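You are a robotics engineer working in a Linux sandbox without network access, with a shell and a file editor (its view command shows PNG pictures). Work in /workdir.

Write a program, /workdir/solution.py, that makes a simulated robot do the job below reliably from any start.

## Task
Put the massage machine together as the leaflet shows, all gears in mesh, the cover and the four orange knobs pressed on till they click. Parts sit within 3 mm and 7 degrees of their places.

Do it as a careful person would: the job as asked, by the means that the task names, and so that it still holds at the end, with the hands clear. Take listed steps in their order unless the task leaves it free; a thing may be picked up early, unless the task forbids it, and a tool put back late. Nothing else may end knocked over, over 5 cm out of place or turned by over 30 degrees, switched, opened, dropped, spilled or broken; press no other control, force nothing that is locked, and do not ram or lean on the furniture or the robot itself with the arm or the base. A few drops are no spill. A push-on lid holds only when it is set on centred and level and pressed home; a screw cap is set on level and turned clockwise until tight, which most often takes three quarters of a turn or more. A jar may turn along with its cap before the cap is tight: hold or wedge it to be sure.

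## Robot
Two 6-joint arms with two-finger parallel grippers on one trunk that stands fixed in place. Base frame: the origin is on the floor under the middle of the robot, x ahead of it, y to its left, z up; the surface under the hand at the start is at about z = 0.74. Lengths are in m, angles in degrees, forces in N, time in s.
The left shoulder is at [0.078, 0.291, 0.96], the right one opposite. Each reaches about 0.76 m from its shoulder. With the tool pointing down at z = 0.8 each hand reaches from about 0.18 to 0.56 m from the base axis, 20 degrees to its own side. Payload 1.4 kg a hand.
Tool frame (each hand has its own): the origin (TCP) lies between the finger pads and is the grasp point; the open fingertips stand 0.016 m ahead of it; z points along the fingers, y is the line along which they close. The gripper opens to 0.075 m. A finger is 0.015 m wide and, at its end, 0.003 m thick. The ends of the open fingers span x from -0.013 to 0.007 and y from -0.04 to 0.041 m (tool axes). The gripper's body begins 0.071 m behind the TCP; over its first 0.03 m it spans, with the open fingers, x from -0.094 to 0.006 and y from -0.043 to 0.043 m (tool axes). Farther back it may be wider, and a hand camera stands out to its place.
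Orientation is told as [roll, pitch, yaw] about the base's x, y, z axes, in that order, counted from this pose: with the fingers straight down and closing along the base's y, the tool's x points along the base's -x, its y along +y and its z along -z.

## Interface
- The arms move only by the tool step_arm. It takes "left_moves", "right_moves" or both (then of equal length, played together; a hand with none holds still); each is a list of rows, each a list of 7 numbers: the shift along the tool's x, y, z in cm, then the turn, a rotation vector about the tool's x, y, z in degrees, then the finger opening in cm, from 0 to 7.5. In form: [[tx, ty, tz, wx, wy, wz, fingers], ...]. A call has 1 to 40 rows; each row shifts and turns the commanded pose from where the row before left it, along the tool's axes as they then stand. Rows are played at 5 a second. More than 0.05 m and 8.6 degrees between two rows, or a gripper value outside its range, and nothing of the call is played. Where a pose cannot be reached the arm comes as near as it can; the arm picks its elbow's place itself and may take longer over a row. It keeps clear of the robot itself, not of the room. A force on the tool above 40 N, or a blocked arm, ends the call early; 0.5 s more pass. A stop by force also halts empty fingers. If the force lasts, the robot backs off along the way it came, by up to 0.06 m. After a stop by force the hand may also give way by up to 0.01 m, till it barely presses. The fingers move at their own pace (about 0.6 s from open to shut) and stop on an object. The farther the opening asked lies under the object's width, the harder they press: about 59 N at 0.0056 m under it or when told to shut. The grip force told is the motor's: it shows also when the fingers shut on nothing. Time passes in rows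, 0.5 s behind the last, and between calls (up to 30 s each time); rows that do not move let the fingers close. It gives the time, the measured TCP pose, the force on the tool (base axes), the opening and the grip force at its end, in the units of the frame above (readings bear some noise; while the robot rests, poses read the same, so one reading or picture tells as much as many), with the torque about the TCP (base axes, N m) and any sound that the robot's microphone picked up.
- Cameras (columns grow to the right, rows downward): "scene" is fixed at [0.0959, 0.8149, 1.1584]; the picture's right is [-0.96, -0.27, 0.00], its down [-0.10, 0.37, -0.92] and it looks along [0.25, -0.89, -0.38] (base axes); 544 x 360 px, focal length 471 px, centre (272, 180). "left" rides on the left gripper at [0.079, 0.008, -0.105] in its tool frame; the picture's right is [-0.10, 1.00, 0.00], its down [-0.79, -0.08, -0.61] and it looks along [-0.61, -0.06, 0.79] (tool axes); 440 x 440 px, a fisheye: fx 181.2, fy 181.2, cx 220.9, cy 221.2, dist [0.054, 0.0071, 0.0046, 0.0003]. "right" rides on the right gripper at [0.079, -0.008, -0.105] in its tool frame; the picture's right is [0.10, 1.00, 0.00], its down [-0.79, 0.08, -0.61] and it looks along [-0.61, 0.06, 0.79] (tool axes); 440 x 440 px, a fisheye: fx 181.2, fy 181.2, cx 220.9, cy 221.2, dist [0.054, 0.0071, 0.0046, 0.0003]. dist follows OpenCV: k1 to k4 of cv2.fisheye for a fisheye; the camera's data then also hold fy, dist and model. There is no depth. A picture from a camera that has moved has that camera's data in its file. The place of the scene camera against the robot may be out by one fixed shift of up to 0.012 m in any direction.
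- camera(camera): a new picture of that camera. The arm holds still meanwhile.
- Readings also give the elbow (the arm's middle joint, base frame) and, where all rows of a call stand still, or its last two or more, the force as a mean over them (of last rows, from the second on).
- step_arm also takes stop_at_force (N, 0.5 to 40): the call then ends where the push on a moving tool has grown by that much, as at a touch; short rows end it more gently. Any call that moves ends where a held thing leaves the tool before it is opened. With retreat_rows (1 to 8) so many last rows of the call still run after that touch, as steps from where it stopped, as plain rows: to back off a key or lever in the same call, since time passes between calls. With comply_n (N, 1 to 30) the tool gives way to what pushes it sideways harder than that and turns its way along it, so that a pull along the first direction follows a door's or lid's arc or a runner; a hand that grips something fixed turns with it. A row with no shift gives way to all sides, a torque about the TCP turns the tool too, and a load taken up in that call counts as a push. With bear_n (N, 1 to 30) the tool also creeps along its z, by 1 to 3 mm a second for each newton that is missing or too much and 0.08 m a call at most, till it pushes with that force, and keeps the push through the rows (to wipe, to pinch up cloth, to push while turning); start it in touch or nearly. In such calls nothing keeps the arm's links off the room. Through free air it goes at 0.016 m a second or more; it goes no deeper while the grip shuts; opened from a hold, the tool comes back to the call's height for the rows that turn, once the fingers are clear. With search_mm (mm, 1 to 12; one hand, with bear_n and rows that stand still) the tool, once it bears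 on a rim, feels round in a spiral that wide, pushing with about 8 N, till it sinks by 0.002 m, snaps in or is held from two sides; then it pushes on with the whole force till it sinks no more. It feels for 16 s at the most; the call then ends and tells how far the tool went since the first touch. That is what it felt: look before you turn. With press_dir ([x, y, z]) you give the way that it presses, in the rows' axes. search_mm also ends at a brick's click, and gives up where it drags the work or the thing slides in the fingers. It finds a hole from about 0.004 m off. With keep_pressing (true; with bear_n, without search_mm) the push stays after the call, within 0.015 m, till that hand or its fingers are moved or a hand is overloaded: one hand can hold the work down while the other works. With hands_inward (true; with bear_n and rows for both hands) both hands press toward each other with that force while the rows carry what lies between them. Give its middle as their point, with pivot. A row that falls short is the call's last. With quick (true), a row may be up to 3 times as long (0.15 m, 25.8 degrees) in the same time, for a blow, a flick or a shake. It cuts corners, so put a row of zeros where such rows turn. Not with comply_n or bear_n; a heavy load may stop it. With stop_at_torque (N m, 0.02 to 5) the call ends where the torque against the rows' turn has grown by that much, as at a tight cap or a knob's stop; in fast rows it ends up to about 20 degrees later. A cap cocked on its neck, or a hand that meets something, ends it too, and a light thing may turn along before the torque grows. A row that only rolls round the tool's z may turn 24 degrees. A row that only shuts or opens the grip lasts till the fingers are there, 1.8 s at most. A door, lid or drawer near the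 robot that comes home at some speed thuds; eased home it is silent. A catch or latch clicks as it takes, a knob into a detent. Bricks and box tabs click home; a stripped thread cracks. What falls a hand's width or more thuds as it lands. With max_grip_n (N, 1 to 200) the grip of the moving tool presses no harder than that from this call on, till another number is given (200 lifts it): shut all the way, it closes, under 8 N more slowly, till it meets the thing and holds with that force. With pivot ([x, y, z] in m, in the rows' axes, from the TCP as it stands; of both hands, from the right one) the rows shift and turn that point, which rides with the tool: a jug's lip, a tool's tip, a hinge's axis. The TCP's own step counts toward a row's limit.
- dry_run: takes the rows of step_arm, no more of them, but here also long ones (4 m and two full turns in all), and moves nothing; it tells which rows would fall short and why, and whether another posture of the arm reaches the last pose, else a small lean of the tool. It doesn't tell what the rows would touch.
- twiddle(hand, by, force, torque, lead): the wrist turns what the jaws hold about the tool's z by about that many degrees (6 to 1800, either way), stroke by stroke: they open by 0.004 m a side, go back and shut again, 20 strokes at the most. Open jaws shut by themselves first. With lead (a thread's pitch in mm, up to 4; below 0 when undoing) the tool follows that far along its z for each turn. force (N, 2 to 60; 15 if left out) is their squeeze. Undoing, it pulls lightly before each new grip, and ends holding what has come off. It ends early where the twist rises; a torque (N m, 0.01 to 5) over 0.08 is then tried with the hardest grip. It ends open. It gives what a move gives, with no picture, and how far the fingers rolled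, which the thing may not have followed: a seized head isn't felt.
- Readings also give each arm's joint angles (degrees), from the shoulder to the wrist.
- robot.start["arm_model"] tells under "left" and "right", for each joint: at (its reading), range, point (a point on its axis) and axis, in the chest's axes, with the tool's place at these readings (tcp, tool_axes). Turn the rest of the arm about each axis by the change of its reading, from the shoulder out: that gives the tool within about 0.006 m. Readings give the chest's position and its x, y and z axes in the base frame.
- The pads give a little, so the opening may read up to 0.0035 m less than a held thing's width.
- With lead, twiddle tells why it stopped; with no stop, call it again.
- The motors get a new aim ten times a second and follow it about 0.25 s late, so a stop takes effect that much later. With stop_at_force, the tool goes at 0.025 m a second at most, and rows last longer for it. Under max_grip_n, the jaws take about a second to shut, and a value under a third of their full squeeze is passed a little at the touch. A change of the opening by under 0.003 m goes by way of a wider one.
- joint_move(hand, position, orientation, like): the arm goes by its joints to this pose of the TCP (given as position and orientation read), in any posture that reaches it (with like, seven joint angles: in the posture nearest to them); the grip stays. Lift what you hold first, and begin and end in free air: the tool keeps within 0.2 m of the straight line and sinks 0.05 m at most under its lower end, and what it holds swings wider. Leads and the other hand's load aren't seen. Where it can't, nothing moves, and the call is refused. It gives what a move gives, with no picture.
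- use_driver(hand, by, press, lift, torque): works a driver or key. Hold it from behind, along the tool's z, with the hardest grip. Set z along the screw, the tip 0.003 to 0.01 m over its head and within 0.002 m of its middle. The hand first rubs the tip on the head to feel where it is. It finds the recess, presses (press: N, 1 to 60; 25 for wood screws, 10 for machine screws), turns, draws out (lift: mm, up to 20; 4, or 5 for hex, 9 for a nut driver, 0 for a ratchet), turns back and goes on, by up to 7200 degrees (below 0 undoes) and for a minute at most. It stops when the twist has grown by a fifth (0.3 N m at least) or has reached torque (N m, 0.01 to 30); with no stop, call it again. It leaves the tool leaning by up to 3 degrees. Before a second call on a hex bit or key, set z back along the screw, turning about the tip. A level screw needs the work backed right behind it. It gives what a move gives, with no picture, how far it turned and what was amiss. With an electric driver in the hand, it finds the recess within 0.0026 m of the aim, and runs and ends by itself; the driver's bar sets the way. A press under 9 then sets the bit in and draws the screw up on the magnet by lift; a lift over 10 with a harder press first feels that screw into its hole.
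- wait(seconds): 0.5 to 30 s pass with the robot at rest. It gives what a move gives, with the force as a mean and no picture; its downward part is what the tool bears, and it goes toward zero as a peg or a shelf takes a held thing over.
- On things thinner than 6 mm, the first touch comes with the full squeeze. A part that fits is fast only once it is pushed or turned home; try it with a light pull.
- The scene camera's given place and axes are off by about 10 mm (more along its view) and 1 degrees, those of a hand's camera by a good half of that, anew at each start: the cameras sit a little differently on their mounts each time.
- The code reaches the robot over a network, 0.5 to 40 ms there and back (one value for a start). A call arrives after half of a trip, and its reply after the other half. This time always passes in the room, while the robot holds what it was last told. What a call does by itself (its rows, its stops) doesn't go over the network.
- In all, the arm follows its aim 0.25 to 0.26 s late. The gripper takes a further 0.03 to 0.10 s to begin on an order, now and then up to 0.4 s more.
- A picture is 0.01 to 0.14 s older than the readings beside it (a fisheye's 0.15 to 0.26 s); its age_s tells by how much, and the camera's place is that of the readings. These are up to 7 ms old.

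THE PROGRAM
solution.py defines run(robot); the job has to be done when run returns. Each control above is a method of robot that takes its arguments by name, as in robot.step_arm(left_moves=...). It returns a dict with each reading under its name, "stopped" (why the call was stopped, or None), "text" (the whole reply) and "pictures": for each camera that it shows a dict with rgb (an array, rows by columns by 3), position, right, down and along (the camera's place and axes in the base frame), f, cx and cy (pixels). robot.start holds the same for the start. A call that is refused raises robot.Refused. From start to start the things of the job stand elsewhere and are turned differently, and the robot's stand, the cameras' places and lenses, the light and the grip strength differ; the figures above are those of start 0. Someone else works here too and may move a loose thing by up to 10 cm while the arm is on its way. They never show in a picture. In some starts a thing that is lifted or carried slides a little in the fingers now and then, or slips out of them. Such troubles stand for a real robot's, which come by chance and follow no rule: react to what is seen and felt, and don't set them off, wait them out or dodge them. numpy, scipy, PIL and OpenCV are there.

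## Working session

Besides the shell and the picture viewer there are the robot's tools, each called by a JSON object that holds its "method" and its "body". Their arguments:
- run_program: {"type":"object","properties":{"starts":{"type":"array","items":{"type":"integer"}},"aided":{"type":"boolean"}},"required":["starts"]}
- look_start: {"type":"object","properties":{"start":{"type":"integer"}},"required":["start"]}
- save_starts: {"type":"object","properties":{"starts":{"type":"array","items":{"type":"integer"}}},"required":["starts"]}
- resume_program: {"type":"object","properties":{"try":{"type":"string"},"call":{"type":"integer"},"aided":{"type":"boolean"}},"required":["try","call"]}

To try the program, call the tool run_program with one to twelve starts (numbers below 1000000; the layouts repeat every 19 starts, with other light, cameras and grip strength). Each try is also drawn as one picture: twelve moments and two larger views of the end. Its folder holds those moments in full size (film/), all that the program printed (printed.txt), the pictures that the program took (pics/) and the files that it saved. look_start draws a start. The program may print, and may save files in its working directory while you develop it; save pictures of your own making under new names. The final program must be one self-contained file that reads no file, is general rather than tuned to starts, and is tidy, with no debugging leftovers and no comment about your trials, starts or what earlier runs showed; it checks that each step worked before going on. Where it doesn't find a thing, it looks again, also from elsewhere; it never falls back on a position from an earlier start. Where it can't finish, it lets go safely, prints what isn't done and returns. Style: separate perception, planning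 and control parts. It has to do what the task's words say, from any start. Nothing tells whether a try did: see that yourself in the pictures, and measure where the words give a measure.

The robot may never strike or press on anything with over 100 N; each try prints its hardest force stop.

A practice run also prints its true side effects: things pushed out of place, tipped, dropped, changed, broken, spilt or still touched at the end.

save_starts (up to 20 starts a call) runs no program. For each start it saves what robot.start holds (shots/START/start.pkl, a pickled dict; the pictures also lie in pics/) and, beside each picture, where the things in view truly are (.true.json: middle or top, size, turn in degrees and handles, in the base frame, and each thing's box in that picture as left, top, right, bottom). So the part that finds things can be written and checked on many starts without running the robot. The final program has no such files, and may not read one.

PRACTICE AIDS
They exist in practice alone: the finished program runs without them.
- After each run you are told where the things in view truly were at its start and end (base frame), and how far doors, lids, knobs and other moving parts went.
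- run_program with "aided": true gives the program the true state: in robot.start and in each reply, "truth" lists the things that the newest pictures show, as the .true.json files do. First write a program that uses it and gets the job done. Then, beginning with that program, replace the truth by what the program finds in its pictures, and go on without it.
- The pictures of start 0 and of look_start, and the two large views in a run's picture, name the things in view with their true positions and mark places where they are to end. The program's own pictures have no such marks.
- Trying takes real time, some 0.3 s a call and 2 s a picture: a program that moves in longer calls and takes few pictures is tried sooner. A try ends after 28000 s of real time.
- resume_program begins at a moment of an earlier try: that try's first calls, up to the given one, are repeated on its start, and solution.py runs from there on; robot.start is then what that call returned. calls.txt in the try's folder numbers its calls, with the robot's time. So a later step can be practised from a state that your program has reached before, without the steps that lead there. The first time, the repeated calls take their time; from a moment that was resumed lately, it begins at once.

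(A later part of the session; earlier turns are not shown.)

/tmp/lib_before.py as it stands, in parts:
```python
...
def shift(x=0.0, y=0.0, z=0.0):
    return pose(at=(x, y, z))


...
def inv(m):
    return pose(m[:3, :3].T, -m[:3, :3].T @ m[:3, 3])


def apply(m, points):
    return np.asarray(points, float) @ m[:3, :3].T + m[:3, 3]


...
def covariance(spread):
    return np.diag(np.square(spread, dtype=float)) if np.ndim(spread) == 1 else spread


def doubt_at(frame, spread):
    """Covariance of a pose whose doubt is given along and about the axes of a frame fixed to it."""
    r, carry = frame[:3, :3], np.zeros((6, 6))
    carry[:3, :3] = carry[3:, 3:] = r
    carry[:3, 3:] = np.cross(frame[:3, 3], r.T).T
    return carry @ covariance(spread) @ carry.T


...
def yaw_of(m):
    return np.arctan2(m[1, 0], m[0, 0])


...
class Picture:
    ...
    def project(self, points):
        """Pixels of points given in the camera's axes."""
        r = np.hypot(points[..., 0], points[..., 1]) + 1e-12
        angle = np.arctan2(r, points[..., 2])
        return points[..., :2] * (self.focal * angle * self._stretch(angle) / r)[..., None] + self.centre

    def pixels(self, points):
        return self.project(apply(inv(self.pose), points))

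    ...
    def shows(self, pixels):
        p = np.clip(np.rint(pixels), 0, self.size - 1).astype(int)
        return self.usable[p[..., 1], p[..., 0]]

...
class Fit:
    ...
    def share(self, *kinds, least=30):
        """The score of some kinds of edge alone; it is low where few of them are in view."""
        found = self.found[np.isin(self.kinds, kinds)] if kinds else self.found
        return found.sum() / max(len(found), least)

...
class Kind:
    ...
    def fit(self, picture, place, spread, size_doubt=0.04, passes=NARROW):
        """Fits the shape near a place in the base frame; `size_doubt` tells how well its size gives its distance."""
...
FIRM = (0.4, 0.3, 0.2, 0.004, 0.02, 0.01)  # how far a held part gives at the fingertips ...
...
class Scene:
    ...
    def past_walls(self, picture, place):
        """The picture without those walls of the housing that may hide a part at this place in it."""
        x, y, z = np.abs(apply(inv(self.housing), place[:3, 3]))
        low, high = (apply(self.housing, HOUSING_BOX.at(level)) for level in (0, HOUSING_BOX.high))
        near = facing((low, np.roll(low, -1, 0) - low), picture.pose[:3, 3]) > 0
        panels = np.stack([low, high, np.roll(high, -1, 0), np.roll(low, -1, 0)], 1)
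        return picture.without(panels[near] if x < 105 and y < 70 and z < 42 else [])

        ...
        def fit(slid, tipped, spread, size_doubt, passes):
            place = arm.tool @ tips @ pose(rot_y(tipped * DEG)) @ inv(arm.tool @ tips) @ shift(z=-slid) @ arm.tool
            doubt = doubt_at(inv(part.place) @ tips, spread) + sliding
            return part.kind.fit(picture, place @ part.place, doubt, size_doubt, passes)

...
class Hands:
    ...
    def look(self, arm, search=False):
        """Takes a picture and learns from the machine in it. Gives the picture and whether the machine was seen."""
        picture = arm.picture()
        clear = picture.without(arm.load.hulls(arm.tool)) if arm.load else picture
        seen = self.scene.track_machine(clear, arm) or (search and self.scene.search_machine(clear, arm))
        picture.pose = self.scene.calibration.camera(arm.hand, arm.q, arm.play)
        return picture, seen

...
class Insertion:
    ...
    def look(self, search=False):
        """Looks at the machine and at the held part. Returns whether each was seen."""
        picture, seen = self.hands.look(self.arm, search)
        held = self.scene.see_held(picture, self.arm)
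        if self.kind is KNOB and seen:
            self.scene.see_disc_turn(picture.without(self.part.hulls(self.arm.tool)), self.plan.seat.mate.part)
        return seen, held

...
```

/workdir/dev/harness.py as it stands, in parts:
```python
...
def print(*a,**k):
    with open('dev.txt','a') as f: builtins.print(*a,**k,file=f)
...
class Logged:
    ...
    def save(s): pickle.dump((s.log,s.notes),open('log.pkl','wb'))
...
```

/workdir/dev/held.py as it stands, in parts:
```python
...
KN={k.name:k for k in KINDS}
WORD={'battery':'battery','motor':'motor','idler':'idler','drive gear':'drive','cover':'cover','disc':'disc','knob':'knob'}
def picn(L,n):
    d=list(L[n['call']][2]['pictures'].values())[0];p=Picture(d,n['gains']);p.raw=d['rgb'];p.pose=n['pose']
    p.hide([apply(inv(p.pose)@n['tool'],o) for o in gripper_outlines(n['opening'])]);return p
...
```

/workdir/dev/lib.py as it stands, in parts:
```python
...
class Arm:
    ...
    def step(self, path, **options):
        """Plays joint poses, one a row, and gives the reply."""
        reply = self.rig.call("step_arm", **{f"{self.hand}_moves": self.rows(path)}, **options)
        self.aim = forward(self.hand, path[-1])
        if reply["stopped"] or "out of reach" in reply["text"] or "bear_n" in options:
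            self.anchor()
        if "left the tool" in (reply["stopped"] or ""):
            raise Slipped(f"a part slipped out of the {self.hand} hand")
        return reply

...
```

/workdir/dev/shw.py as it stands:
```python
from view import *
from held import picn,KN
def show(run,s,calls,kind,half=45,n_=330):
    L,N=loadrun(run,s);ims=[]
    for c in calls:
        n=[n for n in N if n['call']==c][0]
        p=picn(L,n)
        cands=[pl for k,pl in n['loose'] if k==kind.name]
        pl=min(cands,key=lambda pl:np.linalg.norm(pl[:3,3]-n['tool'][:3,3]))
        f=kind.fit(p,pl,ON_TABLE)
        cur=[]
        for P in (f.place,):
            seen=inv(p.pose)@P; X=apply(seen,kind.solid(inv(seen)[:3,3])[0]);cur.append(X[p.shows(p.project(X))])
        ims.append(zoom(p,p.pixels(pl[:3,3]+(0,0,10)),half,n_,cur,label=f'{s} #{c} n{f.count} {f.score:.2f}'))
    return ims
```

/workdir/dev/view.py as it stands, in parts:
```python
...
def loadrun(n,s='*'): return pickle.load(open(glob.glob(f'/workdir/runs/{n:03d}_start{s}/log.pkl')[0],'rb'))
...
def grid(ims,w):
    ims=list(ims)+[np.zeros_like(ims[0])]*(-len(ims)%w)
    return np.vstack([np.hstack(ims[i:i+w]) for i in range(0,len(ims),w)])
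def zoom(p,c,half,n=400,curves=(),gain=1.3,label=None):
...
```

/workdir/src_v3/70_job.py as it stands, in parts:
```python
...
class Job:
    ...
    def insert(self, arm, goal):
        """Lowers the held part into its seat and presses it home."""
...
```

```bash
cd /workdir && cat tmp/v4.py; cat dev/held.py | head -50; cat src/20_edges.py
```

```text
import sys;sys.path.insert(0,'/workdir/dev')
from shw import *
run,s=map(int,sys.argv[1:3])
L,N=loadrun(run,s);ims=[]
for c in map(int,sys.argv[3:]):
    i=[i for i,n in enumerate(N) if n['call']>=c][0];n=N[i];p=picn(L,n);k=KN[n['load'][0]]
    pl=n['tool']@(N[i+1]['load'] or n['load'])[1]
    f=k.fit(p,pl,(2,2,2,.01,.01,.01));s0=k.fit(p,pl,[1e-3]*6,1e-5).seen
    X=[apply(z,k.solid(inv(z)[:3,3])[0]) for z in (s0,f.seen)]
    ims.append(zoom(p,p.pixels(pl[:3,3]+(0,0,12)),40 if k is KNOB else 60,330,[x[p.shows(p.project(x))] for x in X],label=f"{n['call']} {f.score:.2f} {change(n['tool']@pose(at=(inv(n['tool'])@pl)[:3,3]),pose(n['tool'][:3,:3],f.place[:3,3]))[:3].round(1)}",gain=1.6))
save(grid(ims,5))
from view import *
import lib
KN={k.name:k for k in KINDS}
WORD={'battery':'battery','motor':'motor','idler':'idler','drive gear':'drive','cover':'cover','disc':'disc','knob':'knob'}
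def picn(L,n):
    d=list(L[n['call']][2]['pictures'].values())[0];p=Picture(d,n['gains']);p.raw=d['rgb'];p.pose=n['pose']
    p.hide([apply(inv(p.pose)@n['tool'],o) for o in gripper_outlines(n['opening'])]);return p
def true_in_housing(r,name,near):
    T=r.get('truth') or [];H=[t for t in T if 'housing' in t['name']]
    if not H: return None
    H=flat(H[0]['centre'][0]*1e3,H[0]['centre'][1]*1e3,H[0]['yaw']*DEG)
    C=[apply(inv(H),np.array(t['centre'])*1e3)-(0,0,t['size'][2]*500) for t in T if WORD[name] in t['name']]
    C=[c for c in C if np.linalg.norm(c-near)<10]
    return C[0] if C else None
def held_cases(runs):
    for f in runs:
        L,N=pickle.load(open(f+'/log.pkl','rb'))
        for n in N:
            if n['kind']=='look' and n['load'] and n['seen']:
                name,place=n['load'];m=inv(n['housing'])@n['tool']@place
                t=true_in_housing(L[n['call']][2],name,m[:3,3])
                if t is not None:
                    m=m.copy();m[:3,3]=t;p=picn(L,n);yield f,n,name,p,inv(p.pose)@n['housing']@m
# ----------------------------------------------------------------------------
# Perception: pictures, and fitting the edges of a shape to them
# ----------------------------------------------------------------------------
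STEP, RIDGE, VALLEY, LIGHT, DARK, COOL, WARM, RED, GREY, NONE = range(10)  # how an edge looks, going inward
WIDE = ((8, 4), (5, 2), (3, 1), (2, 0.6))  # search range and tolerance of each pass, in pixels
NARROW = WIDE[1:]
WIDEST = ((12, 6),) + WIDE


class Picture:
    """A fisheye picture with its lens; `pose` is where the camera is believed to be."""

    def __init__(self, data, gains=(1, 1, 1)):
        u, _, v = np.linalg.svd(np.c_[data["right"], data["down"], data["along"]])
        self.told = pose(u @ v, np.array(data["position"]) * 1000)
        self.pose = self.told
        self.focal, self.dist = data["f"], np.array(data["dist"])
        self.centre = np.array([data["cx"], data["cy"]])
        self.rgb = cv2.GaussianBlur(np.asarray(data["rgb"], np.float32), (0, 0), 0.5) * np.float32(gains)
        rows, cols = np.indices(self.rgb.shape[:2])
        self.size = len(rows)
        self.inside = np.hypot(cols - (self.size - 1) / 2, rows - (self.size - 1) / 2) < self.size / 2 - 5
        self.usable = self.inside.copy()

    def _stretch(self, angle):
        return np.polyval(np.r_[self.dist[::-1], 1], angle ** 2)

    def project(self, points):
        """Pixels of points given in the camera's axes."""
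        r = np.hypot(points[..., 0], points[..., 1]) + 1e-12
        angle = np.arctan2(r, points[..., 2])
        return points[..., :2] * (self.focal * angle * self._stretch(angle) / r)[..., None] + self.centre

    def pixels(self, points):
        return self.project(apply(inv(self.pose), points))

    def rays(self, pixels):
        m = (np.asarray(pixels, float) - self.centre) / self.focal
        d = np.linalg.norm(m, axis=-1, keepdims=True) + 1e-12
        angle = d
        for _ in range(10):
            angle = d / self._stretch(angle)
        return np.concatenate([m * np.sin(angle) / d, np.cos(angle)], -1) @ self.pose[:3, :3].T

    def on_level(self, pixels, z):
        """Where the rays of these pixels meet a height."""
        rays = self.rays(pixels)
        return self.pose[:3, 3] + rays * (z - self.pose[2, 3]) / rays[..., 2:]

    def sample(self, pixels):
        p = np.asarray(pixels, np.float32)
        grid = p.reshape(-1, p.shape[-2], 2)
        out = cv2.remap(self.rgb, grid, None, cv2.INTER_CUBIC, borderMode=cv2.BORDER_REPLICATE)
        return out.reshape(p.shape[:-1] + (3,))

    def shows(self, pixels):
        p = np.clip(np.rint(pixels), 0, self.size - 1).astype(int)
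        return self.usable[p[..., 1], p[..., 0]]

    def steepness(self, points):
        """1 for points straight under the camera, 0 for those level with it."""
        return unit(self.pose[:3, 3] - points)[..., 2]

    def hide(self, outlines, grow=2):
        """Rules out what lies behind these polygons, given in the camera's axes."""
        mask = np.zeros(self.usable.shape, np.uint8)
        for corners in outlines:
            dense = np.linspace(corners, np.roll(corners, -1, 0), 5, endpoint=False, axis=1).reshape(-1, 3)
            cv2.fillPoly(mask, [np.rint(self.project(dense) * 16).astype(np.int32)], 1, shift=4)
        disc = cv2.getStructuringElement(cv2.MORPH_ELLIPSE, (2 * grow + 1,) * 2)
        self.usable = self.usable & (cv2.dilate(mask, disc) == 0)

    def without(self, clouds):
        """The same picture with the convex hulls of these clouds of points in the base frame ruled out."""
        outlines = []
        for cloud in clouds:
            cloud = apply(inv(self.pose), cloud)
            outlines.append(cloud[cv2.convexHull(self.project(cloud).astype(np.float32), returnPoints=False)[:, 0]])
        other = copy.copy(self)
        other.hide(outlines)
        return other

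    def without_platform(self, front):
        """The same picture with all ruled out that the robot's platform may hide."""
        pixels = np.stack(np.meshgrid(*[np.arange(2, self.size, 5)] * 2), -1)
        clear = np.all([apply(inv(front), self.on_level(pixels, z))[..., 0] > 2 for z in PLATFORM], 0)
        other = copy.copy(self)
        other.usable = self.usable & (cv2.resize(clear.astype(np.uint8), self.usable.shape) > 0)
        return other

    def table_gains(self):
        """Gains of the three colours that make the table grey."""
        points = np.stack(np.meshgrid(np.arange(250, 600, 10), np.arange(-250, 400, 10), TABLE), -1)[:, :, 0]
        pixels = self.pixels(points)
        colour = np.median(self.sample(pixels)[self.shows(pixels)], 0) + 1
        return colour.mean() / colour


def edge_candidates(picture, pixels, normals, kinds, reach, count):
    """Offsets and weights of the strongest matching edges across each point."""
    offsets = np.arange(-reach - 2.5, reach + 2.51, 0.5)
    across = pixels[:, None] + offsets[None, :, None] * normals[:, None]
    along = (normals[:, ::-1] * (1, -1))[:, None]
    colour = sum(picture.sample(across + t * along) for t in (-1.2, 0, 1.2)) / 3
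    grey = colour.mean(-1)
    d = colour[:, 6:-4] - colour[:, 4:-6]
    ridge = 0.6 * (grey[:, 5:-5] - (grey[:, 1:-9] + grey[:, 9:-1]) / 2)
    step, light, cool = np.sqrt((d ** 2).mean(-1)), d.mean(-1), 2.5 * (d[..., 2] - d[..., 0])
    looks = [step, ridge, -ridge, light, -light, cool, -cool, 0.8 * (d[..., 0] - d[..., 1]),
             np.maximum(cool, 0.7 * step)]
    row = np.arange(len(kinds))
    strength = np.stack(looks)[kinds, row]
    middle = strength[:, 1:-1]
    peaks = np.zeros_like(strength)
    peaks[:, 1:-1] = np.where((middle > strength[:, :-2]) & (middle >= strength[:, 2:]), middle, 0)
    peaks *= picture.shows(across[:, 5:-5]) / (grey[:, 5:-5] + 25)
    best = np.argsort(-peaks, 1)[:, :count]
    weights = np.clip((peaks[row[:, None], best] - 0.012) / 0.06, 0, 1)
    best = np.clip(best, 1, strength.shape[1] - 2)
    a, b, c = (strength[row[:, None], best + k] for k in (-1, 0, 1))
    return offsets[5 + best] + 0.5 * np.clip(0.5 * (a - c) / np.minimum(a - 2 * b + c, -1e-6), -0.5, 0.5), weights


class Fit:
    """A shape's pose in a camera's axes, the share of its edges found, and what they tell about the pose."""

    def __init__(self, seen):
        self.seen, self.score, self.count = seen, 0.0, 0
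        self.info, self.pull = np.zeros((6, 6)), np.zeros(6)
        self.tangents, self.kinds, self.found = np.zeros((0, 3)), np.zeros(0, int), np.zeros(0)

    def share(self, *kinds, least=30):
        """The score of some kinds of edge alone; it is low where few of them are in view."""
        found = self.found[np.isin(self.kinds, kinds)] if kinds else self.found
        return found.sum() / max(len(found), least)

    def both_ways(self, least):
        """The lower of the scores of the edges that run along the shape's x and along its y."""
        along = self.tangents[:, :2] ** 2
        return (self.found @ along / np.maximum(along.sum(0), least)).min()


def fit_edges(picture, seen, shape, spread, passes=WIDE, prior=None):
    """Moves a shape till its edges lie on the picture's; `spread` is the doubt about the prior pose."""
    prior = seen if prior is None else prior
    stiffness = np.linalg.inv(covariance(spread))
    fit = Fit(seen)
    for reach, tolerance in passes:
        points, tangents, kinds = shape(inv(fit.seen)[:3, 3])
        pixels = picture.project(apply(fit.seen, points))
        keep = picture.shows(pixels)
        if keep.sum() < 10:
            return Fit(seen)
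        points, tangents, kinds, pixels = points[keep], tangents[keep], kinds[keep], pixels[keep]
        normals = unit(picture.project(apply(fit.seen, points + 0.1 * tangents)) - pixels)[:, ::-1] * (1, -1)
        offsets, weights = edge_candidates(picture, pixels, normals, kinds, reach, 3 if reach < 6 else 5)

        def across(moved):
            return ((picture.project(apply(fit.seen, moved)) - pixels) * normals).sum(-1)

        slope = (across(points + 0.01 * np.eye(3)[:, None]) / 0.01).T
        jacobian = np.c_[slope, np.cross(points, slope)]
        for _ in range(4):
            errors = offsets - across(points)[:, None]
            likely = weights * np.exp(-0.5 * (errors / tolerance) ** 2)
            total = likely.sum(1) + 1e-9
            weighted = jacobian.T * (total / (total + 0.3)) / (2 * tolerance) ** 2
            fit.info, pull = weighted @ jacobian, weighted @ ((likely * errors).sum(1) / total)
            step = np.linalg.solve(fit.info + stiffness, pull - stiffness @ change(prior, fit.seen))
            fit.seen, fit.pull = fit.seen @ nudge(step), pull - fit.info @ step
        fit.tangents, fit.kinds, fit.found = tangents, kinds, likely.max(1)
        fit.score, fit.count = fit.found.mean(), len(points)
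    return fit


def best_fit(picture, guesses, shape, spread, passes=WIDE, prior=None):
    return max((fit_edges(picture, g, shape, spread, passes, prior) for g in guesses), key=lambda f: f.score)


def line(a, b, count, kind):
    a, b = np.array(a, float), np.array(b, float)
    points = a + (np.arange(count)[:, None] + 0.5) / count * (b - a)
    return points, np.tile(unit(b - a), (count, 1)), np.full(count, kind)


def arc(centre, radius, z, count, kind, start=0, end=360):
    a = np.radians(start + (end - start) * (np.arange(count) + 0.5) / count)
    points = np.c_[centre[0] + radius * np.cos(a), centre[1] + radius * np.sin(a), np.full(count, z)]
    return points, np.c_[-np.sin(a), np.cos(a), np.zeros(count)], np.full(count, kind)


def join(curves):
    return tuple(np.concatenate(part) for part in zip(*curves))


def only(curve, keep):
    return tuple(part[keep] for part in curve)


def rounded(a, b, radius, z, kind, gap=5.0):
    """Rectangle with half sides a and b and round corners."""
    curves = []
    for turn, (u, v) in enumerate(((a, b), (b, a), (a, b), (b, a))):
        side = [line((u, radius - v, z), (u, v - radius, z), max(2, int(2 * (v - radius) / gap)), kind)]
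        if radius:
            side.append(arc((u - radius, v - radius), radius, z, 5, kind, 0, 90))
        points, tangents, kinds = join(side)
        r = rot_z(turn * np.pi / 2).T
        curves.append((points @ r, tangents @ r, kinds))
    return join(curves)


def facing(curve, eye):
    """How far the upright wall under each point of an outline is turned to the eye."""
    view = unit(eye - curve[0])
    return curve[1][:, 1] * view[:, 0] - curve[1][:, 0] * view[:, 1]
```

```bash
cd /workdir && cat > tmp/v8.py <<'EOF'
import sys;sys.path.insert(0,'/workdir/dev')
from shw import *
run,s=map(int,sys.argv[1:3])
L,N=loadrun(run,s);ims=[]
for c in map(int,sys.argv[3:]):
    i=[i for i,n in enumerate(N) if n['call']>=c][0];n=N[i];p0=picn(L,n);k=KN[n['load'][0]]
    sc=Scene();h=n['housing'];sc.calibration.state[72:]=h[0,3],h[1,3],yaw_of(h)
    p=sc.past_walls(p0,n['tool']@n['load'][1])
    for slid in (0,5,10):
        pl=shift(z=-slid)@n['tool']@n['load'][1]
        f=k.fit(p,pl,doubt_at(inv(n['load'][1])@shift(z=14),FIRM)+covariance((0,0,3,0,0,0)))
        x=apply(f.seen,k.solid(inv(f.seen)[:3,3])[0])
        ims.append(zoom(p,p.pixels((n['tool']@n['load'][1])[:3,3]+(0,0,12)),75,400,[x[p.shows(p.project(x))]],label=f"{n['call']} {f.share(least=25):.2f} n{f.count} dz{(f.place-n['tool']@n['load'][1])[2,3]:.1f}",gain=1.6))
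save(grid(ims,3))
EOF
export OMP_NUM_THREADS=1; python tmp/v8.py 24 49 62 65
```

```text
(no output)
```

View /workdir/tmp/a.png

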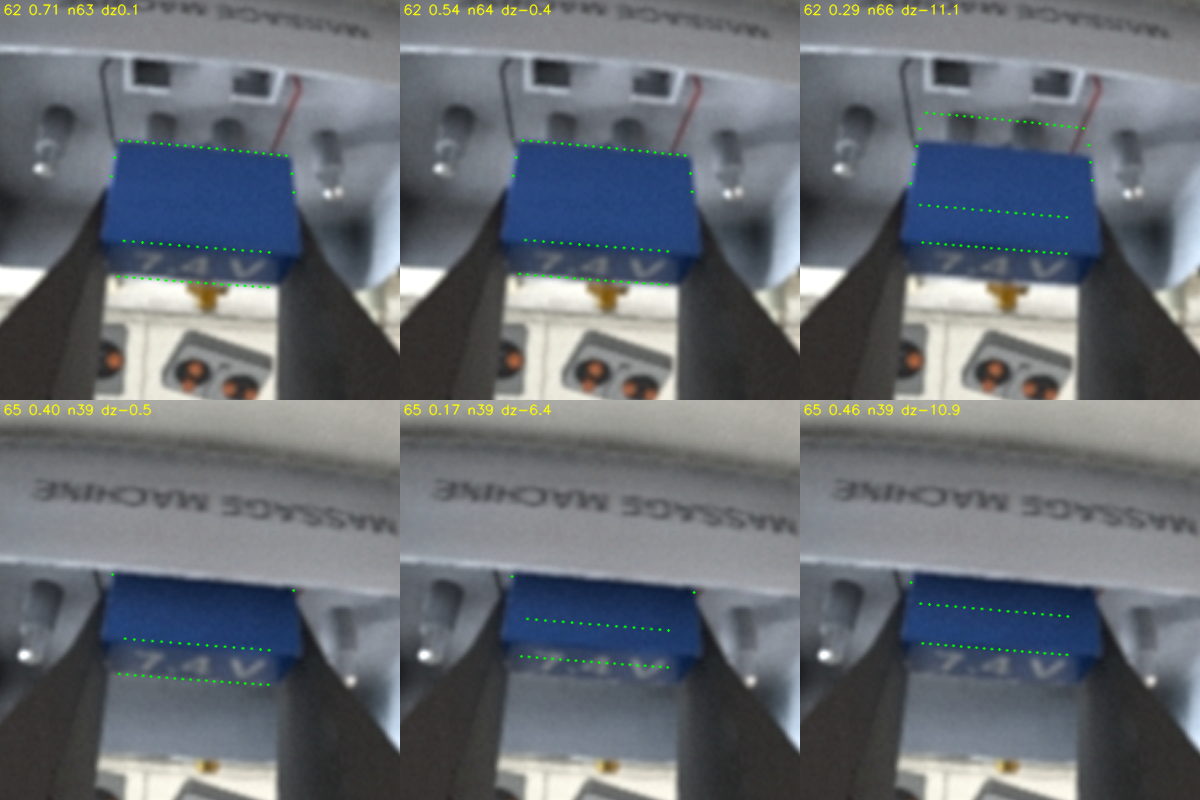

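```bash
cd /workdir && cat > dev/slidestat.py <<'EOF'
import sys,re;sys.path.insert(0,'/workdir/dev')
from shw import *
def one(d):
    run,s=int(d.split('/')[-1][:3]),int(d.split('start')[1]);L,N=loadrun(run,s);out=[]
    txt=open(d+'/dev.txt').read()
    for m in re.finditer(r'#(\d+) look(?:\(no machine\))? est \[([^\]]*)\] true \[([^\]]*)\].*\n(?:  votes.*\n)?  #\1 held',txt):
        c=int(m[1]);dz=float(m[3].split()[2])-float(m[2].split()[2])
        n=[n for n in N if n['call']==c][0];k=KN[n['load'][0]];p=picn(L,n)
        sc=Scene();h=n['housing'];sc.calibration.state[72:]=h[0,3],h[1,3],yaw_of(h)
        here=n['tool']@n['load'][1];p=sc.past_walls(p,here);r=[]
        for slid in (0,5,10):
            f=k.fit(p,shift(z=-slid)@here,doubt_at(inv(n['load'][1])@shift(z=14),FIRM)+covariance((0,0,3,0,0,0)))
            r.append((f.share(least=25),f.count,(f.place-here)[2,3]))
        out.append((run,s,c,k.name,dz,np.array(r)))
    return out
if __name__=='__main__':
    from multiprocessing import Pool
    D=sorted(g for r in sys.argv[1:] for g in glob.glob(f'/workdir/runs/{int(r):03d}_start*'))
    with Pool(2) as pool: R=sum(pool.map(one,D,1),[])
    pickle.dump(R,open('/workdir/tmp/slides.pkl','wb'))
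    print(len(R))
    for run,s,c,k,dz,r in R:
        other=[x for x in r[1:] if abs(x[2]-r[0,2])>2.5]
        o=max(other,key=lambda x:x[0]) if other else (0,0,0)
        if abs(dz)>3 or o[0]>r[0,0]-0.03 or abs(r[0,2])>2.5: print(run,s,c,k,'true %.1f'%dz,'| stay %.2f n%d %.1f'%tuple(r[0]),'| other %.2f n%d %.1f'%tuple(o))
EOF
export OMP_NUM_THREADS=1 OPENBLAS_NUM_THREADS=1; time python dev/slidestat.py 21 22 23 24
```

```text
1188
21 10 109 idler true -35.8 | stay 0.68 n73 0.2 | other 0.35 n88 -8.2
21 11 124 idler true -31.4 | stay 0.72 n79 -0.1 | other 0.35 n98 -8.9
21 11 270 disc true -28.8 | stay 0.60 n166 0.0 | other 0.25 n177 -8.5
21 13 120 idler true -31.9 | stay 0.62 n76 0.2 | other 0.34 n96 -9.6
21 3 107 idler true -32.6 | stay 0.55 n75 1.0 | other 0.34 n83 -6.9
21 3 260 cover true -8.6 | stay 0.35 n228 -0.1 | other 0.35 n229 -6.4
21 3 263 cover true -9.4 | stay 0.35 n228 0.4 | other 0.34 n231 -9.8
21 3 268 cover true -8.4 | stay 0.35 n228 1.1 | other 0.35 n231 -9.8
21 3 279 cover true -10.4 | stay 0.34 n228 -1.1 | other 0.33 n232 -10.6
21 3 290 cover true -9.8 | stay 0.32 n228 1.3 | other 0.33 n232 -8.5
21 3 301 cover true -10.0 | stay 0.33 n229 0.5 | other 0.35 n231 -8.3
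21 3 312 cover true -9.6 | stay 0.32 n228 -0.3 | other 0.32 n231 -8.7
21 3 323 cover true -9.3 | stay 0.33 n229 0.6 | other 0.33 n231 -8.5
21 3 334 cover true -9.9 | stay 0.36 n228 -0.4 | other 0.39 n231 -10.6
21 3 392 cover true -12.7 | stay 0.15 n264 -1.4 | other 0.18 n272 -10.8
21 3 395 cover true -14.1 | stay 0.36 n265 1.1 | other 0.32 n267 -3.9
21 3 401 cover true -15.0 | stay 0.39 n261 0.4 | other 0.34 n266 -6.2
21 3 412 cover true -15.0 | stay 0.37 n263 -0.3 | other 0.35 n264 -2.9
21 3 423 cover true -15.1 | stay 0.35 n264 0.3 | other 0.34 n267 -2.7
21 3 434 cover true -14.8 | stay 0.33 n264 0.2 | other 0.33 n267 -2.9
21 3 445 cover true -14.8 | stay 0.35 n265 0.8 | other 0.32 n270 -3.5
21 3 456 cover true -15.1 | stay 0.35 n266 0.0 | other 0.31 n269 -7.2
21 3 462 cover true -14.2 | stay 0.28 n260 -2.4 | other 0.49 n274 -14.7
21 3 508 cover true -8.9 | stay 0.19 n265 -1.0 | other 0.30 n277 -8.2
21 3 510 cover true -8.9 | stay 0.18 n266 -2.0 | other 0.32 n275 -7.7
21 3 512 cover true -9.7 | stay 0.19 n264 -0.9 | other 0.27 n277 -8.9
21 3 517 cover true -10.2 | stay 0.26 n267 -1.1 | other 0.40 n274 -7.3
21 7 163 idler true -32.5 | stay 0.59 n77 0.3 | other 0.35 n93 -8.4
22 1 173 idler true -35.9 | stay 0.61 n66 -0.1 | other 0.39 n80 -8.4
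22 1 384 knob true 1.6 | stay 0.88 n35 2.6 | other 0.52 n39 -0.2
22 12 116 idler true -30.6 | stay 0.62 n72 -0.2 | other 0.33 n81 -8.5
22 15 114 idler true -33.3 | stay 0.65 n75 0.1 | other 0.29 n101 -9.0
22 16 122 idler true -35.3 | stay 0.65 n76 -0.1 | other 0.33 n98 -10.8
22 17 147 idler true -32.3 | stay 0.66 n82 0.1 | other 0.40 n101 -9.0
22 18 107 idler true -33.1 | stay 0.53 n73 -0.0 | other 0.30 n82 -8.1
22 2 45 battery true 1.6 | stay 0.54 n41 0.6 | other 0.53 n43 -12.5
22 4 126 idler true -33.0 | stay 0.69 n80 0.1 | other 0.40 n98 -8.8
22 4 305 knob true 3.4 | stay 0.91 n34 3.3 | other 0.56 n41 0.3
22 5 115 idler true -38.4 | stay 0.68 n74 -0.1 | other 0.30 n89 -8.8
22 5 296 knob true 4.2 | stay 0.76 n33 3.0 | other 0.59 n37 -0.4
22 6 71 battery true -1.2 | stay 0.64 n41 -2.9 | other 0.40 n44 -12.0
22 6 204 cover true -4.4 | stay 0.63 n273 -3.4 | other 0.00 n0 0.0
22 8 111 idler true -33.4 | stay 0.74 n73 0.2 | other 0.36 n88 -8.3
22 8 372 knob true 0.0 | stay 0.80 n35 2.6 | other 0.09 n45 -9.8
22 9 119 battery true -0.4 | stay 0.43 n41 0.4 | other 0.56 n45 -13.2
22 9 203 idler true -35.1 | stay 0.47 n74 -0.2 | other 0.33 n84 -7.8
22 9 548 knob true -75.4 | stay 0.78 n36 1.0 | other 0.06 n40 -4.9
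22 9 613 knob true 37.0 | stay 0.88 n35 1.2 | other 0.03 n41 -5.6
22 9 631 knob true -75.0 | stay 0.77 n37 1.0 | other 0.05 n40 -5.2
22 9 633 knob true -103.9 | stay 0.74 n37 1.0 | other 0.03 n40 -4.4
22 9 700 knob true 38.3 | stay 0.84 n37 1.2 | other 0.04 n47 -11.3
22 9 832 knob true 33.9 | stay 0.77 n27 1.6 | other 0.19 n39 -9.3
22 9 939 knob true 34.3 | stay 0.78 n27 1.0 | other 0.19 n40 -10.3
23 1 178 idler true -32.1 | stay 0.53 n73 -0.3 | other 0.45 n85 -8.2
23 22 111 idler true -35.2 | stay 0.68 n64 0.0 | other 0.35 n76 -8.7
23 22 230 cover true -9.3 | stay 0.27 n221 -2.1 | other 0.30 n225 -9.7
23 22 233 cover true -9.9 | stay 0.50 n266 -0.7 | other 0.41 n267 -3.6
23 22 236 cover true -9.4 | stay 0.40 n266 -1.7 | other 0.50 n270 -5.3
23 25 61 battery true 3.3 | stay 0.71 n66 1.3 | other 0.34 n47 -12.6
23 25 139 idler true -33.7 | stay 0.68 n77 0.2 | other 0.30 n87 -6.1
23 25 302 knob true 3.2 | stay 0.86 n36 1.5 | other 0.14 n40 -5.7
23 27 110 idler true -33.5 | stay 0.70 n66 0.2 | other 0.31 n87 -8.9
23 3 156 idler true -33.0 | stay 0.58 n69 0.6 | other 0.30 n80 -9.8
23 3 264 cover true -8.7 | stay 0.33 n227 -1.9 | other 0.35 n233 -10.4
23 30 59 battery true -4.6 | stay 0.92 n34 -3.9 | other 0.00 n0 0.0
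23 30 136 idler true -33.3 | stay 0.74 n76 0.1 | other 0.36 n96 -8.9
23 33 111 idler true -33.3 | stay 0.55 n78 -0.3 | other 0.37 n98 -8.2
23 36 117 idler true -30.9 | stay 0.59 n76 -0.1 | other 0.41 n93 -9.1
23 9 140 idler true -34.5 | stay 0.51 n72 0.5 | other 0.30 n84 -8.3
24 19 353 knob true 0.5 | stay 0.75 n37 -2.8 | other 0.00 n0 0.0
24 20 127 idler true -34.5 | stay 0.64 n65 -0.2 | other 0.38 n84 -8.7
24 23 126 idler true -35.6 | stay 0.71 n77 0.2 | other 0.36 n100 -8.8
24 24 146 drive gear true -6.7 | stay 0.61 n192 -4.3 | other 0.00 n0 0.0
24 24 284 knob true 3.3 | stay 0.82 n34 1.7 | other 0.56 n38 -1.6
24 24 339 knob true 1.4 | stay 0.61 n34 0.4 | other 0.63 n36 -2.8
24 26 164 idler true -31.9 | stay 0.64 n73 -0.2 | other 0.31 n81 -9.9
24 29 111 idler true -33.7 | stay 0.58 n74 -0.0 | other 0.34 n87 -8.5
24 32 124 idler true -35.4 | stay 0.70 n84 -0.1 | other 0.35 n107 -8.5
24 32 302 knob true -0.3 | stay 0.57 n36 -0.7 | other 0.55 n38 -3.4
24 44 131 idler true -34.8 | stay 0.53 n77 -0.1 | other 0.31 n98 -9.9
24 44 300 knob true -0.6 | stay 0.65 n36 -2.8 | other 0.00 n0 0.0
24 47 144 idler true -35.6 | stay 0.59 n70 -0.2 | other 0.31 n88 -7.7
24 49 65 battery true 0.7 | stay 0.40 n39 -0.5 | other 0.46 n39 -10.9
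24 55 123 idler true -35.2 | stay 0.56 n79 -0.2 | other 0.33 n92 -8.8
real	0m20.454s
user	0m35.378s
sys	0m2.860s
```

```bash
cd /workdir && grep -n "PICK idler right lean 50" -A9 runs/024_start19/dev.txt | cut -c1-170 | head -24; grep -n "PICK cover" -A34 runs/024_start55/dev.txt | cut -c1-170; grep -n "PICK idler right lean 50" -A6 runs/024_start47/dev.txt | cut -c1-170
```

```text
63:#120 t195 PICK idler right lean 50 heading 44 width 16 cost 4.4 via table
64-  #122 loose True [ 681.2 -161.2] -3 true-est [-0.8 -0.3 -0.5 -1.3  0. ]
65-  #124 trim [ 2.4 -2.4  2.5] -> [ 0.8  0.4 -3.4] [-0.2 -0.2  0. ] n 2
66-  #125 trim [-1.6  0.  -3.1] -> [-1.6  0.  -3.1] [-0.5  0.3  0.2] n 0
67-  #125 at grasp [3.1 1. ] z -3.1
68-Trying again, because the idler was not gripped.
69-  #131 loose True [ 682.4 -160.9] -5 true-est [-1.5 -2.5  1.1 -0.1  0. ]
70:#131 t212 PICK idler right lean 50 heading 57 width 16 cost 4.3 via table
71-  #133 loose True [ 681.9 -160.9] -5 true-est [-1.5 -2.   0.9  0.   0. ]
72-  #134 trim [ 2.2 -1.   2.9] -> [-0.2  0.5 -0.3] [-0.5 -0.4  0.4] n 1
73-  #135 trim [ 0.8 -0.5 -0.2] -> [ 0.8 -0.5 -0.2] [ 0.1 -0.2 -0.2] n 0
74-  #135 at grasp [ 0.2 -1. ] z -0.2
75-  #137 gripped True w14.4 [15.6  0.3 21.2]
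76-  #148 loose True [476.1 -37.6] 30 true-est [ 0.4  0.1 -0.4 -0.3  0. ]
77-#148 t241 PICK idler right lean 0 heading -60 width 16 cost 1.0 
78-  #150 loose True [476.4 -37.7] 30 true-est [ 0.3 -0.1 -0.6 -0.5  0. ]
79-  #153 trim [3.  1.2 2.3] -> [ 0.8  0.3 -9.4] [-0.3  0.1  0. ] n 3
125:#196 t323 PICK cover right lean 0 heading 96 width 21 cost 0.4 
126-  #198 loose True [ 439.8 -325.4] 7 true-est [ 0.6  1.9 -0.2  0.9  0. ]
127-  #199 trim [-2.8 -0.6 -0.4] -> [-0.3  0.4 -2. ] [ 0.3 -0.2 -0.2] n 1
128-  #200 trim [-0.7 -0.2 -0.5] -> [-0.7 -0.2 -0.5] [-0.2  0.   0.3] n 0
129-  #200 at grasp [0.1 0.6] z -0.5
130-  #202 gripped True w21.6 [ 0.4 -0.  26.1]
131-  #205 look est [13.1 22.8 68.   0.1  0.4  0.1] true [13.4 22.8 67.8  1.   0. ] F [-7.4 -3.5 -3.1] w21.6
132-  #205 held est [13.1 22.8 68.1  0.   0.4  0.3] true [13.4 22.8 67.8  1.   0. ] F [-7.4 -3.5 -3.1] w21.6
133-  #208 look(no machine) est [-0.1  1.  28.9  0.1  0.1 -0.1] true [ 0.   1.  27.8  0.   0. ] F [ 6.9  2.5 -2.1] w21.6
134-  #208 held est [-0.   1.  28.9  0.1  0.1 -0.2] true [ 0.   1.  27.8  0.   0. ] F [ 6.9  2.5 -2.1] w21.6
135-  #211 trim [ 1.   0.1 -2.1] -> [-1.3 -0.8 -1.3] [0.2 0.3 0.4] n 3
136-  #213 look(no machine) est [ 0.7 -2.   7.3 -0.2 -0.2 -0.3] true [ 1.  -1.   7.8  0.   0. ] F [ 0.2 -0.2  0.6] w21.6
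137-  #213 held est [ 0.8 -1.9  7.3 -0.2 -0.2 -0.2] true [ 1.  -1.   7.8  0.   0. ] F [ 0.2 -0.2  0.6] w21.6
138-  #216 trim [-1.9 -0.8 -4.7] -> [ 1.5  0.8 -5.8] [ 0.  -0.2  0.2] n 3
139-  #218 bear6 est [-1.2  2.6  5.4  0.4  0.1 -0.3] true  F [-0.9  0.4  0.3] w21.6
140-  #220 bear6w est [-1.5  3.9  4.6  0.9  0.3 -0. ] true  F [2.6 1.1 0.9] w21.6
141-  #222 bear14 est [-1.1  4.2  4.3  1.4  0.3  0. ] true  F [1.5 0.8 0.4] w21.6
142-  #224 bear28 est [-0.6  4.   3.   1.6  0.3  0. ] true  F [-7.3 -3.5  0.4] w21.6
143-  #228 look(no machine) est [ 0.4 -0.6 13.9  0.1  0.   0. ] true [-0.  -1.  13.8  1.   0. ] F [ 0.6 -0.4  0.4] w21.6
144-  #228 held est [ 0.4 -0.6 13.9  0.1 -0.   0. ] true [-0.  -1.  13.8  1.   0. ] F [ 0.6 -0.4  0.4] w21.6
145-  #230 trim [0.9 0.3 1.9] -> [ 0.4  0.1 -2. ] [0.1 0.1 0.2] n 2
146-  #231 t373.0 step_arm {'bear_n': 6} {'heard': 'snap'}
147-  #232 bear6 est [-0.6 -0.1  1.8 -0.   0.2 -0.1] true  F [ 6.5  2.5 -0.9] w21.6
148-  #238 loose True [374.2 100. ] -17 true-est [-0.5 -3.5 -0.2  1.4  0. ]
149-#238 t387 PICK disc right lean 10 heading 120 width 22.5 cost 1.3 
150-  #240 loose True [373.5 100. ] -17 true-est [-0.4 -2.7 -0.1  1.8  0. ]
151-  #241 trim [-2.3 -0.3 -0. ] -> [ 0.6 -0.  -2.5] [ 0.2  0.3 -0.4] n 1
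152-  #242 trim [-0.6 -0.1 -0.6] -> [-0.6 -0.1 -0.6] [-0.1  0.1  0. ] n 0
153-  #242 at grasp [-0.1  0.5] z -0.5
154-  #244 gripped True w21.9 [ 2.2 -0.1 24.8]
155-  #247 look est [ 1.5 -0.4 32.4 -0.   0.1  0.3] true [ 1.1  0.  32.8  0.5  0. ] F [-4.5 -2.9 -0.8] w21.9
156-  #247 held est [ 1.4 -0.4 32.3  0.1  0.3  0.4] true [ 1.1  0.  32.8  0.5  0. ] F [-4.5 -2.9 -0.8] w21.9
157-  #249 look est [-1.6 -0.4 12.9 -0.3  0.   0.1] true [-1.9 -0.9 12.8  0.5  0. ] F [-0.4 -0.6  1.1] w21.9
158-  #249 held est [-1.7 -0.4 12.6  0.1  0.3  0.4] true [-1.9 -0.9 12.8  0.5  0. ] F [-0.4 -0.6  1.1] w21.9
159-  #251 trim [-0.5  1.6 -2.4] -> [-0.2 -0.2 -6.3] [ 0.4 -0.2  0. ] n 2
58:#119 t208 PICK idler right lean 50 heading -1 width 16 cost 4.1 via table
59-  #121 loose True [ 708.8 -388. ] -1 true-est [-0.7  2.6 -0.4  0.6  0. ]
60-  #122 trim [-2.4 -0.1 -2.5] -> [ 0.6  0.6 -0.5] [ 0.3 -0.6 -0.8] n 1
61-  #123 trim [-1.2  1.9 -1.2] -> [-1.2  1.9 -1.2] [-0.2  0.1 -0.1] n 0
62-  #123 at grasp [1.7 1.8] z -1.1
63-  #125 gripped False w14.7 [13.7 -0.  22.2]
64-  #136 loose True [372.  -11.1] 33 true-est [ 0.7 -0.5 -0.6  0.5  0. ]
```

```bash
cd /workdir && cat dev/calls.py; python - <<'EOF'
import re,glob
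import numpy as np
rows=[]
for d in sorted(glob.glob('/workdir/runs/02[1-4]_start*')):
    t=open(d+'/dev.txt').read()
    for m in re.finditer(r'PICK (\w+)[^\n]*?lean (-?\d+)[^\n]*\n((?:  [^\n]*\n)*?)  #\d+ at grasp \[([^\]]*)\] z (\S+)\n([^\n]*)',t):
        rows.append((m[1],int(m[2]),float(m[5]),'not gripped' in m[6],d[-11:],m[4]))
for lean in (-8,0,10,20,30,40,50):
    z=np.array([r[2] for r in rows if r[1]==lean]);print(lean,len(z),np.percentile(z,[0,10,50,90,100]).round(1))
print([r for r in rows if r[3]])
print([(r[0],r[1],r[2]) for r in rows if r[0] in('idler','motor') and r[1]>=30])
EOF
```

```text
from shw import *
run,s,a,b=map(int,sys.argv[1:5]);L,N=loadrun(run,s)
for c in range(a,b+1):
    name,k,r=L[c]
    h=next((x for x in SIDE if x+'_moves' in k),k.get('hand') or k.get('camera'))
    if h+'_position' in r: print(c,name,h[0],len(k.get(h+'_moves',[])),r['time'],np.array(r[h+'_position'])*1e3,r[h+'_orientation'],'F',r[h+'_wrist_force'],'w',r[h+'_grip_width']*1e3,r.get('heard') or '',r.get('stopped') or '')
    else: print(c,name,[(t['centre'],t['yaw'],t['tilt']) for t in r.get('truth') or [] if sys.argv[5:] and sys.argv[5] in t['name']])
-8 15 [-1.6 -0.8  0.   1.2  1.5]
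0 246 [-5.2 -1.2  0.2  1.2  3. ]
10 124 [-4.7 -1.2  0.2  1.3  2.3]
20 102 [-5.2 -2.4  0.3  1.9  2.4]
30 75 [-4.8 -2.1  0.1  1.4  2.9]
40 22 [-3.  -2.  -0.3  1.   1.9]
50 18 [-3.1 -2.4  0.2  2.1  2.3]
[('idler', 40, -1.8, True, '/023_start1', ' 1.5 -1.9'), ('motor', 30, -2.4, True, '023_start25', '2.4 0.2'), ('idler', 50, -0.9, True, '023_start28', ' 1.5 -0.5'), ('idler', 50, -3.1, True, '024_start19', '3.1 1. ')]
[('idler', 50, 0.5), ('motor', 30, 0.3), ('motor', 30, -0.5), ('motor', 40, -3.0), ('idler', 40, 0.5), ('motor', 30, -0.5), ('motor', 30, -0.8), ('idler', 30, 0.5), ('motor', 30, -0.1), ('motor', 30, -0.5), ('idler', 30, 0.5), ('motor', 30, -0.7), ('idler', 50, 2.0), ('idler', 40, -1.8), ('idler', 40, -0.4), ('idler', 30, 1.3), ('motor', 30, 2.1), ('idler', 30, 1.8), ('motor', 30, -2.4), ('motor', 30, -0.4), ('idler', 50, -0.9), ('motor', 30, -1.1), ('idler', 30, 0.5), ('motor', 30, 0.5), ('idler', 30, 0.6), ('idler', 50, 0.6), ('idler', 50, -3.1), ('idler', 50, -0.2), ('idler', 40, -0.0), ('motor', 40, -0.3), ('motor', 30, -1.5), ('motor', 30, -0.7), ('motor', 30, -1.2), ('idler', 50, -1.1), ('motor', 30, 2.9), ('idler', 30, 0.1)]
```

```bash
cd /workdir && cat > tmp/slips.py <<'EOF'
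import sys;sys.path.insert(0,'/workdir/dev')
from shw import *
from held import WORD
for d in sorted(glob.glob('/workdir/runs/0[12]*_start*')):
    run,s=int(d.split('/')[-1][:3]),int(d.split('start')[1])
    if run<18 or not __import__('os').path.exists(d+'/dev.txt'): continue
    t=open(d+'/dev.txt').read()
    if 'left the too' not in t and 'slipped' not in t: continue
    L,N=loadrun(run,s)
    for c,(name,k,r) in enumerate(L):
        if 'left the tool' in (r.get('stopped') or ''):
            n=[n for n in N if n['call']<c and n.get('load')][-1];h=n['hand']
            g=[n for n in N if n['call']<c and not n.get('load')][-1];g=N[N.index(g)+1] if False else next(m for m in N if m['call']>g['call'])
            p0=np.array(L[g['call']][2][h+'_position'])*1e3;p=np.array(r[h+'_position'])*1e3
            print(run,s,c,n['load'][0],'dt %.1f'%(r['time']-L[g['call']][2]['time']),'moved',p-p0,'housing rel',apply(inv(n['housing']),p)[:2],r.get('heard'))
EOF
python tmp/slips.py; grep -c . runs/024_start20/printed.txt; grep -n "PICK disc" -A8 runs/024_start20/dev.txt | cut -c1-150 | tail -42
```

```text
0
134:#214 t333 PICK disc left lean 0 heading 36 width 22.5 cost 1.0 
135-  #216 loose True [402.1 220.6] 82 true-est [ 0.5 -0.7 -0.4 -0.   0. ]
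136-  #216 trim [-0.2 -1.  -0.7] -> [-0.2 -1.  -0.7] [0.2 0.1 0.6] n 0
137-  #217 trim [-0.1  0.4  0.4] -> [-0.1  0.4  0.4] [-0.1 -0.1 -0. ] n 0
138-  #217 at grasp [-0.1  0.3] z 0.4
139-  #219 gripped True w22.1 [-0.2 -0.4 25.1]
140-  #222 look est [ 0.4  1.8 32.2 -0.2  0.3 -0.1] true [ 0.1  2.  32.8  0.4  1. ] F [-9.3  5.  -1.9] w22.1
141-  #222 held est [ 0.3  1.8 32.1 -0.3  0.1  0.1] true [ 0.1  2.  32.8  0.4  1. ] F [-9.3  5.  -1.9] w22.1
142-  #224 look est [-0.5 -0.  13.4 -0.1  0.1  0.1] true [-0.9  0.  13.8  0.4  0. ] F [-1.2  1.   1.5] w22.1
--
150:#233 t352 PICK disc left lean 20 heading 48 width 22.5 cost 2.2 
151-  #235 loose True [517.  252.8] -87 true-est [-1.5 -1.9 -0.3  0.8  0. ]
152-  #235 trim [-0.7  0.8  0.9] -> [-0.7  0.8  0.9] [-0.8  0.  -1.2] n 0
153-  #237 trim [-3.1  0.9 -0.5] -> [-0.2  0.1 -1. ] [-0.1  0.2 -0.4] n 1
154-  #237 at grasp [0.3 0.2] z -0.9
155-  #239 gripped True w21.9 [ 4.6 -0.3 25. ]
156-  #241 t361.8 step_arm {} {'stopped': 'stopped in row 7 (left hand): the held thing left the tool; the commanded pose is now the measured one'}
157-Trying again, because a part slipped out of the left hand.
158-stock [('dis', 513, 253), ('kno', 323, 96), ('kno', 580, 72), ('kno', 330, -52), ('kno', 307, 41)] housing [453.9  19.9] -89 missing []
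--
160:#275 t422 PICK disc left lean 20 heading 81 width 22.5 cost 2.2 
161-  #277 loose True [513.6 250.7] 96 true-est [-1.9 -1.5  0.1  0.8  0. ]
162-  #277 trim [ 0.5 -0.4 -0.7] -> [ 0.5 -0.4 -0.7] [-0.1  0.3 -0.2] n 0
163-  #278 trim [ 1.1 -0.2 -0.3] -> [ 1.1 -0.2 -0.3] [0.3 0.2 0. ] n 0
164-  #278 at grasp [ 0.1 -1. ] z -0.2
165-  #280 gripped True w21.6 [ 4.4 -0.4 25.4]
166-  #282 t430.2 step_arm {} {'stopped': 'stopped in row 7 (left hand): the held thing left the tool; the commanded pose is now the measured one'}
167-Trying again, because a part slipped out of the left hand.
168-stock [('dis', 511, 252), ('kno', 322, 97), ('kno', 330, -51), ('kno', 307, 41), ('kno', 581, 72)] housing [453.9  19.9] -89 missing []
--
170:#316 t490 PICK disc left lean 20 heading -94 width 22.5 cost 2.2 
171-  #318 loose True [512.6 254.4] -94 true-est [ 1.8 -2.6  0.1  0.5  0. ]
172-  #318 trim [ 1.1 -0.1  1.3] -> [ 1.1 -0.1  1.3] [0.1 0.3 0.4] n 0
173-  #319 trim [ 0.4 -0.  -0.1] -> [ 0.4 -0.  -0.1] [-0.   0.3  0.3] n 0
174-  #319 at grasp [-0.1  0.3] z -0.1
175-  #321 gripped True w21.6 [ 4.6 -0.4 26. ]
176-  #324 look est [ 1.   1.7 33.9 -0.4  0.  -0. ] true [ 0.9  2.  34.8  0.3  1. ] F [-5.1  4.  -2.1] w21.6
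177-  #324 held est [ 1.   1.8 33.6 -0.4 -0.2  0. ] true [ 0.9  2.  34.8  0.3  1. ] F [-5.1  4.  -2.1] w21.6
178-  #326 look est [-1.2 -1.1 11.8  0.3  0.3 -0. ] true [-1.1  0.  12.8  0.3  1. ] F [-3.4  2.8  1.2] w21.6Traceback (most recent call last):
  File "/workdir/tmp/slips.py", line 14, in <module>
    p0=np.array(L[g['call']][2][h+'_position'])*1e3;p=np.array(r[h+'_position'])*1e3
                ~~~~~~~~~~~~~~~^^^^^^^^^^^^^^^
KeyError: 'right_position'
```

```bash
cd /workdir && cat > dev/slips.py <<'EOF'
import sys,os;sys.path.insert(0,'/workdir/dev')
from shw import *
for d in sorted(glob.glob('/workdir/runs/0*_start*')):
    run,s=int(d.split('/')[-1][:3]),int(d.split('start')[1])
    if run<int(sys.argv[1]) or not os.path.exists(d+'/dev.txt'): continue
    t=open(d+'/dev.txt').read()
    if 'left the too' not in t and 'slipped' not in t: continue
    L,N=loadrun(run,s)
    for c,(name,k,r) in enumerate(L):
        if 'left the tool' in (r.get('stopped') or ''):
            n=[n for n in N if n['call']<c and n.get('load')][-1];h=n['hand']
            g=max(i for i in range(c) if L[i][1].get(h+'_moves') and L[i][1][h+'_moves'][0][6]==0 and L[i-1][2].get(h+'_finger_force',0)<10 and not (L[i-1][1].get(h+'_moves') and L[i-1][1][h+'_moves'][0][6]==0) and L[i-1][0]=='step_arm')
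            p0=np.array(L[g][2][h+'_position'])*1e3;p=np.array(r[h+'_position'])*1e3
            print(run,s,c,n['load'][0],'dt %.1f'%(r['time']-L[g][2]['time']),'moved',p-p0,'housing rel',apply(inv(n['housing']),p)[:2],r.get('heard'),'grip',L[g][2][h+'_finger_force'])
EOF
python dev/slips.py 18
```

```text
21 11 188 cover dt 4.0 moved [28.3 61.8 82.5] housing rel [169.12  41.91] None grip 55.9
21 3 350 cover dt 2.8 moved [ 2.9  0.3 32.8] housing rel [245.36 -58.64] None grip 56.6
22 1 291 disc dt 4.0 moved [-61.3   8.9  81.5] housing rel [-235.77    7.68] None grip 51.5
22 2 293 disc dt 3.9 moved [42.9 22.2 84.2] housing rel [103.26 -85.05] None grip 51.0
24 20 241 disc dt 3.8 moved [-53.8   6.2  81.5] housing rel [-235.46   15.63] None grip 51.5
24 20 282 disc dt 3.8 moved [-49.3   7.2  82.9] housing rel [-232.19   18.73] None grip 50.8
```

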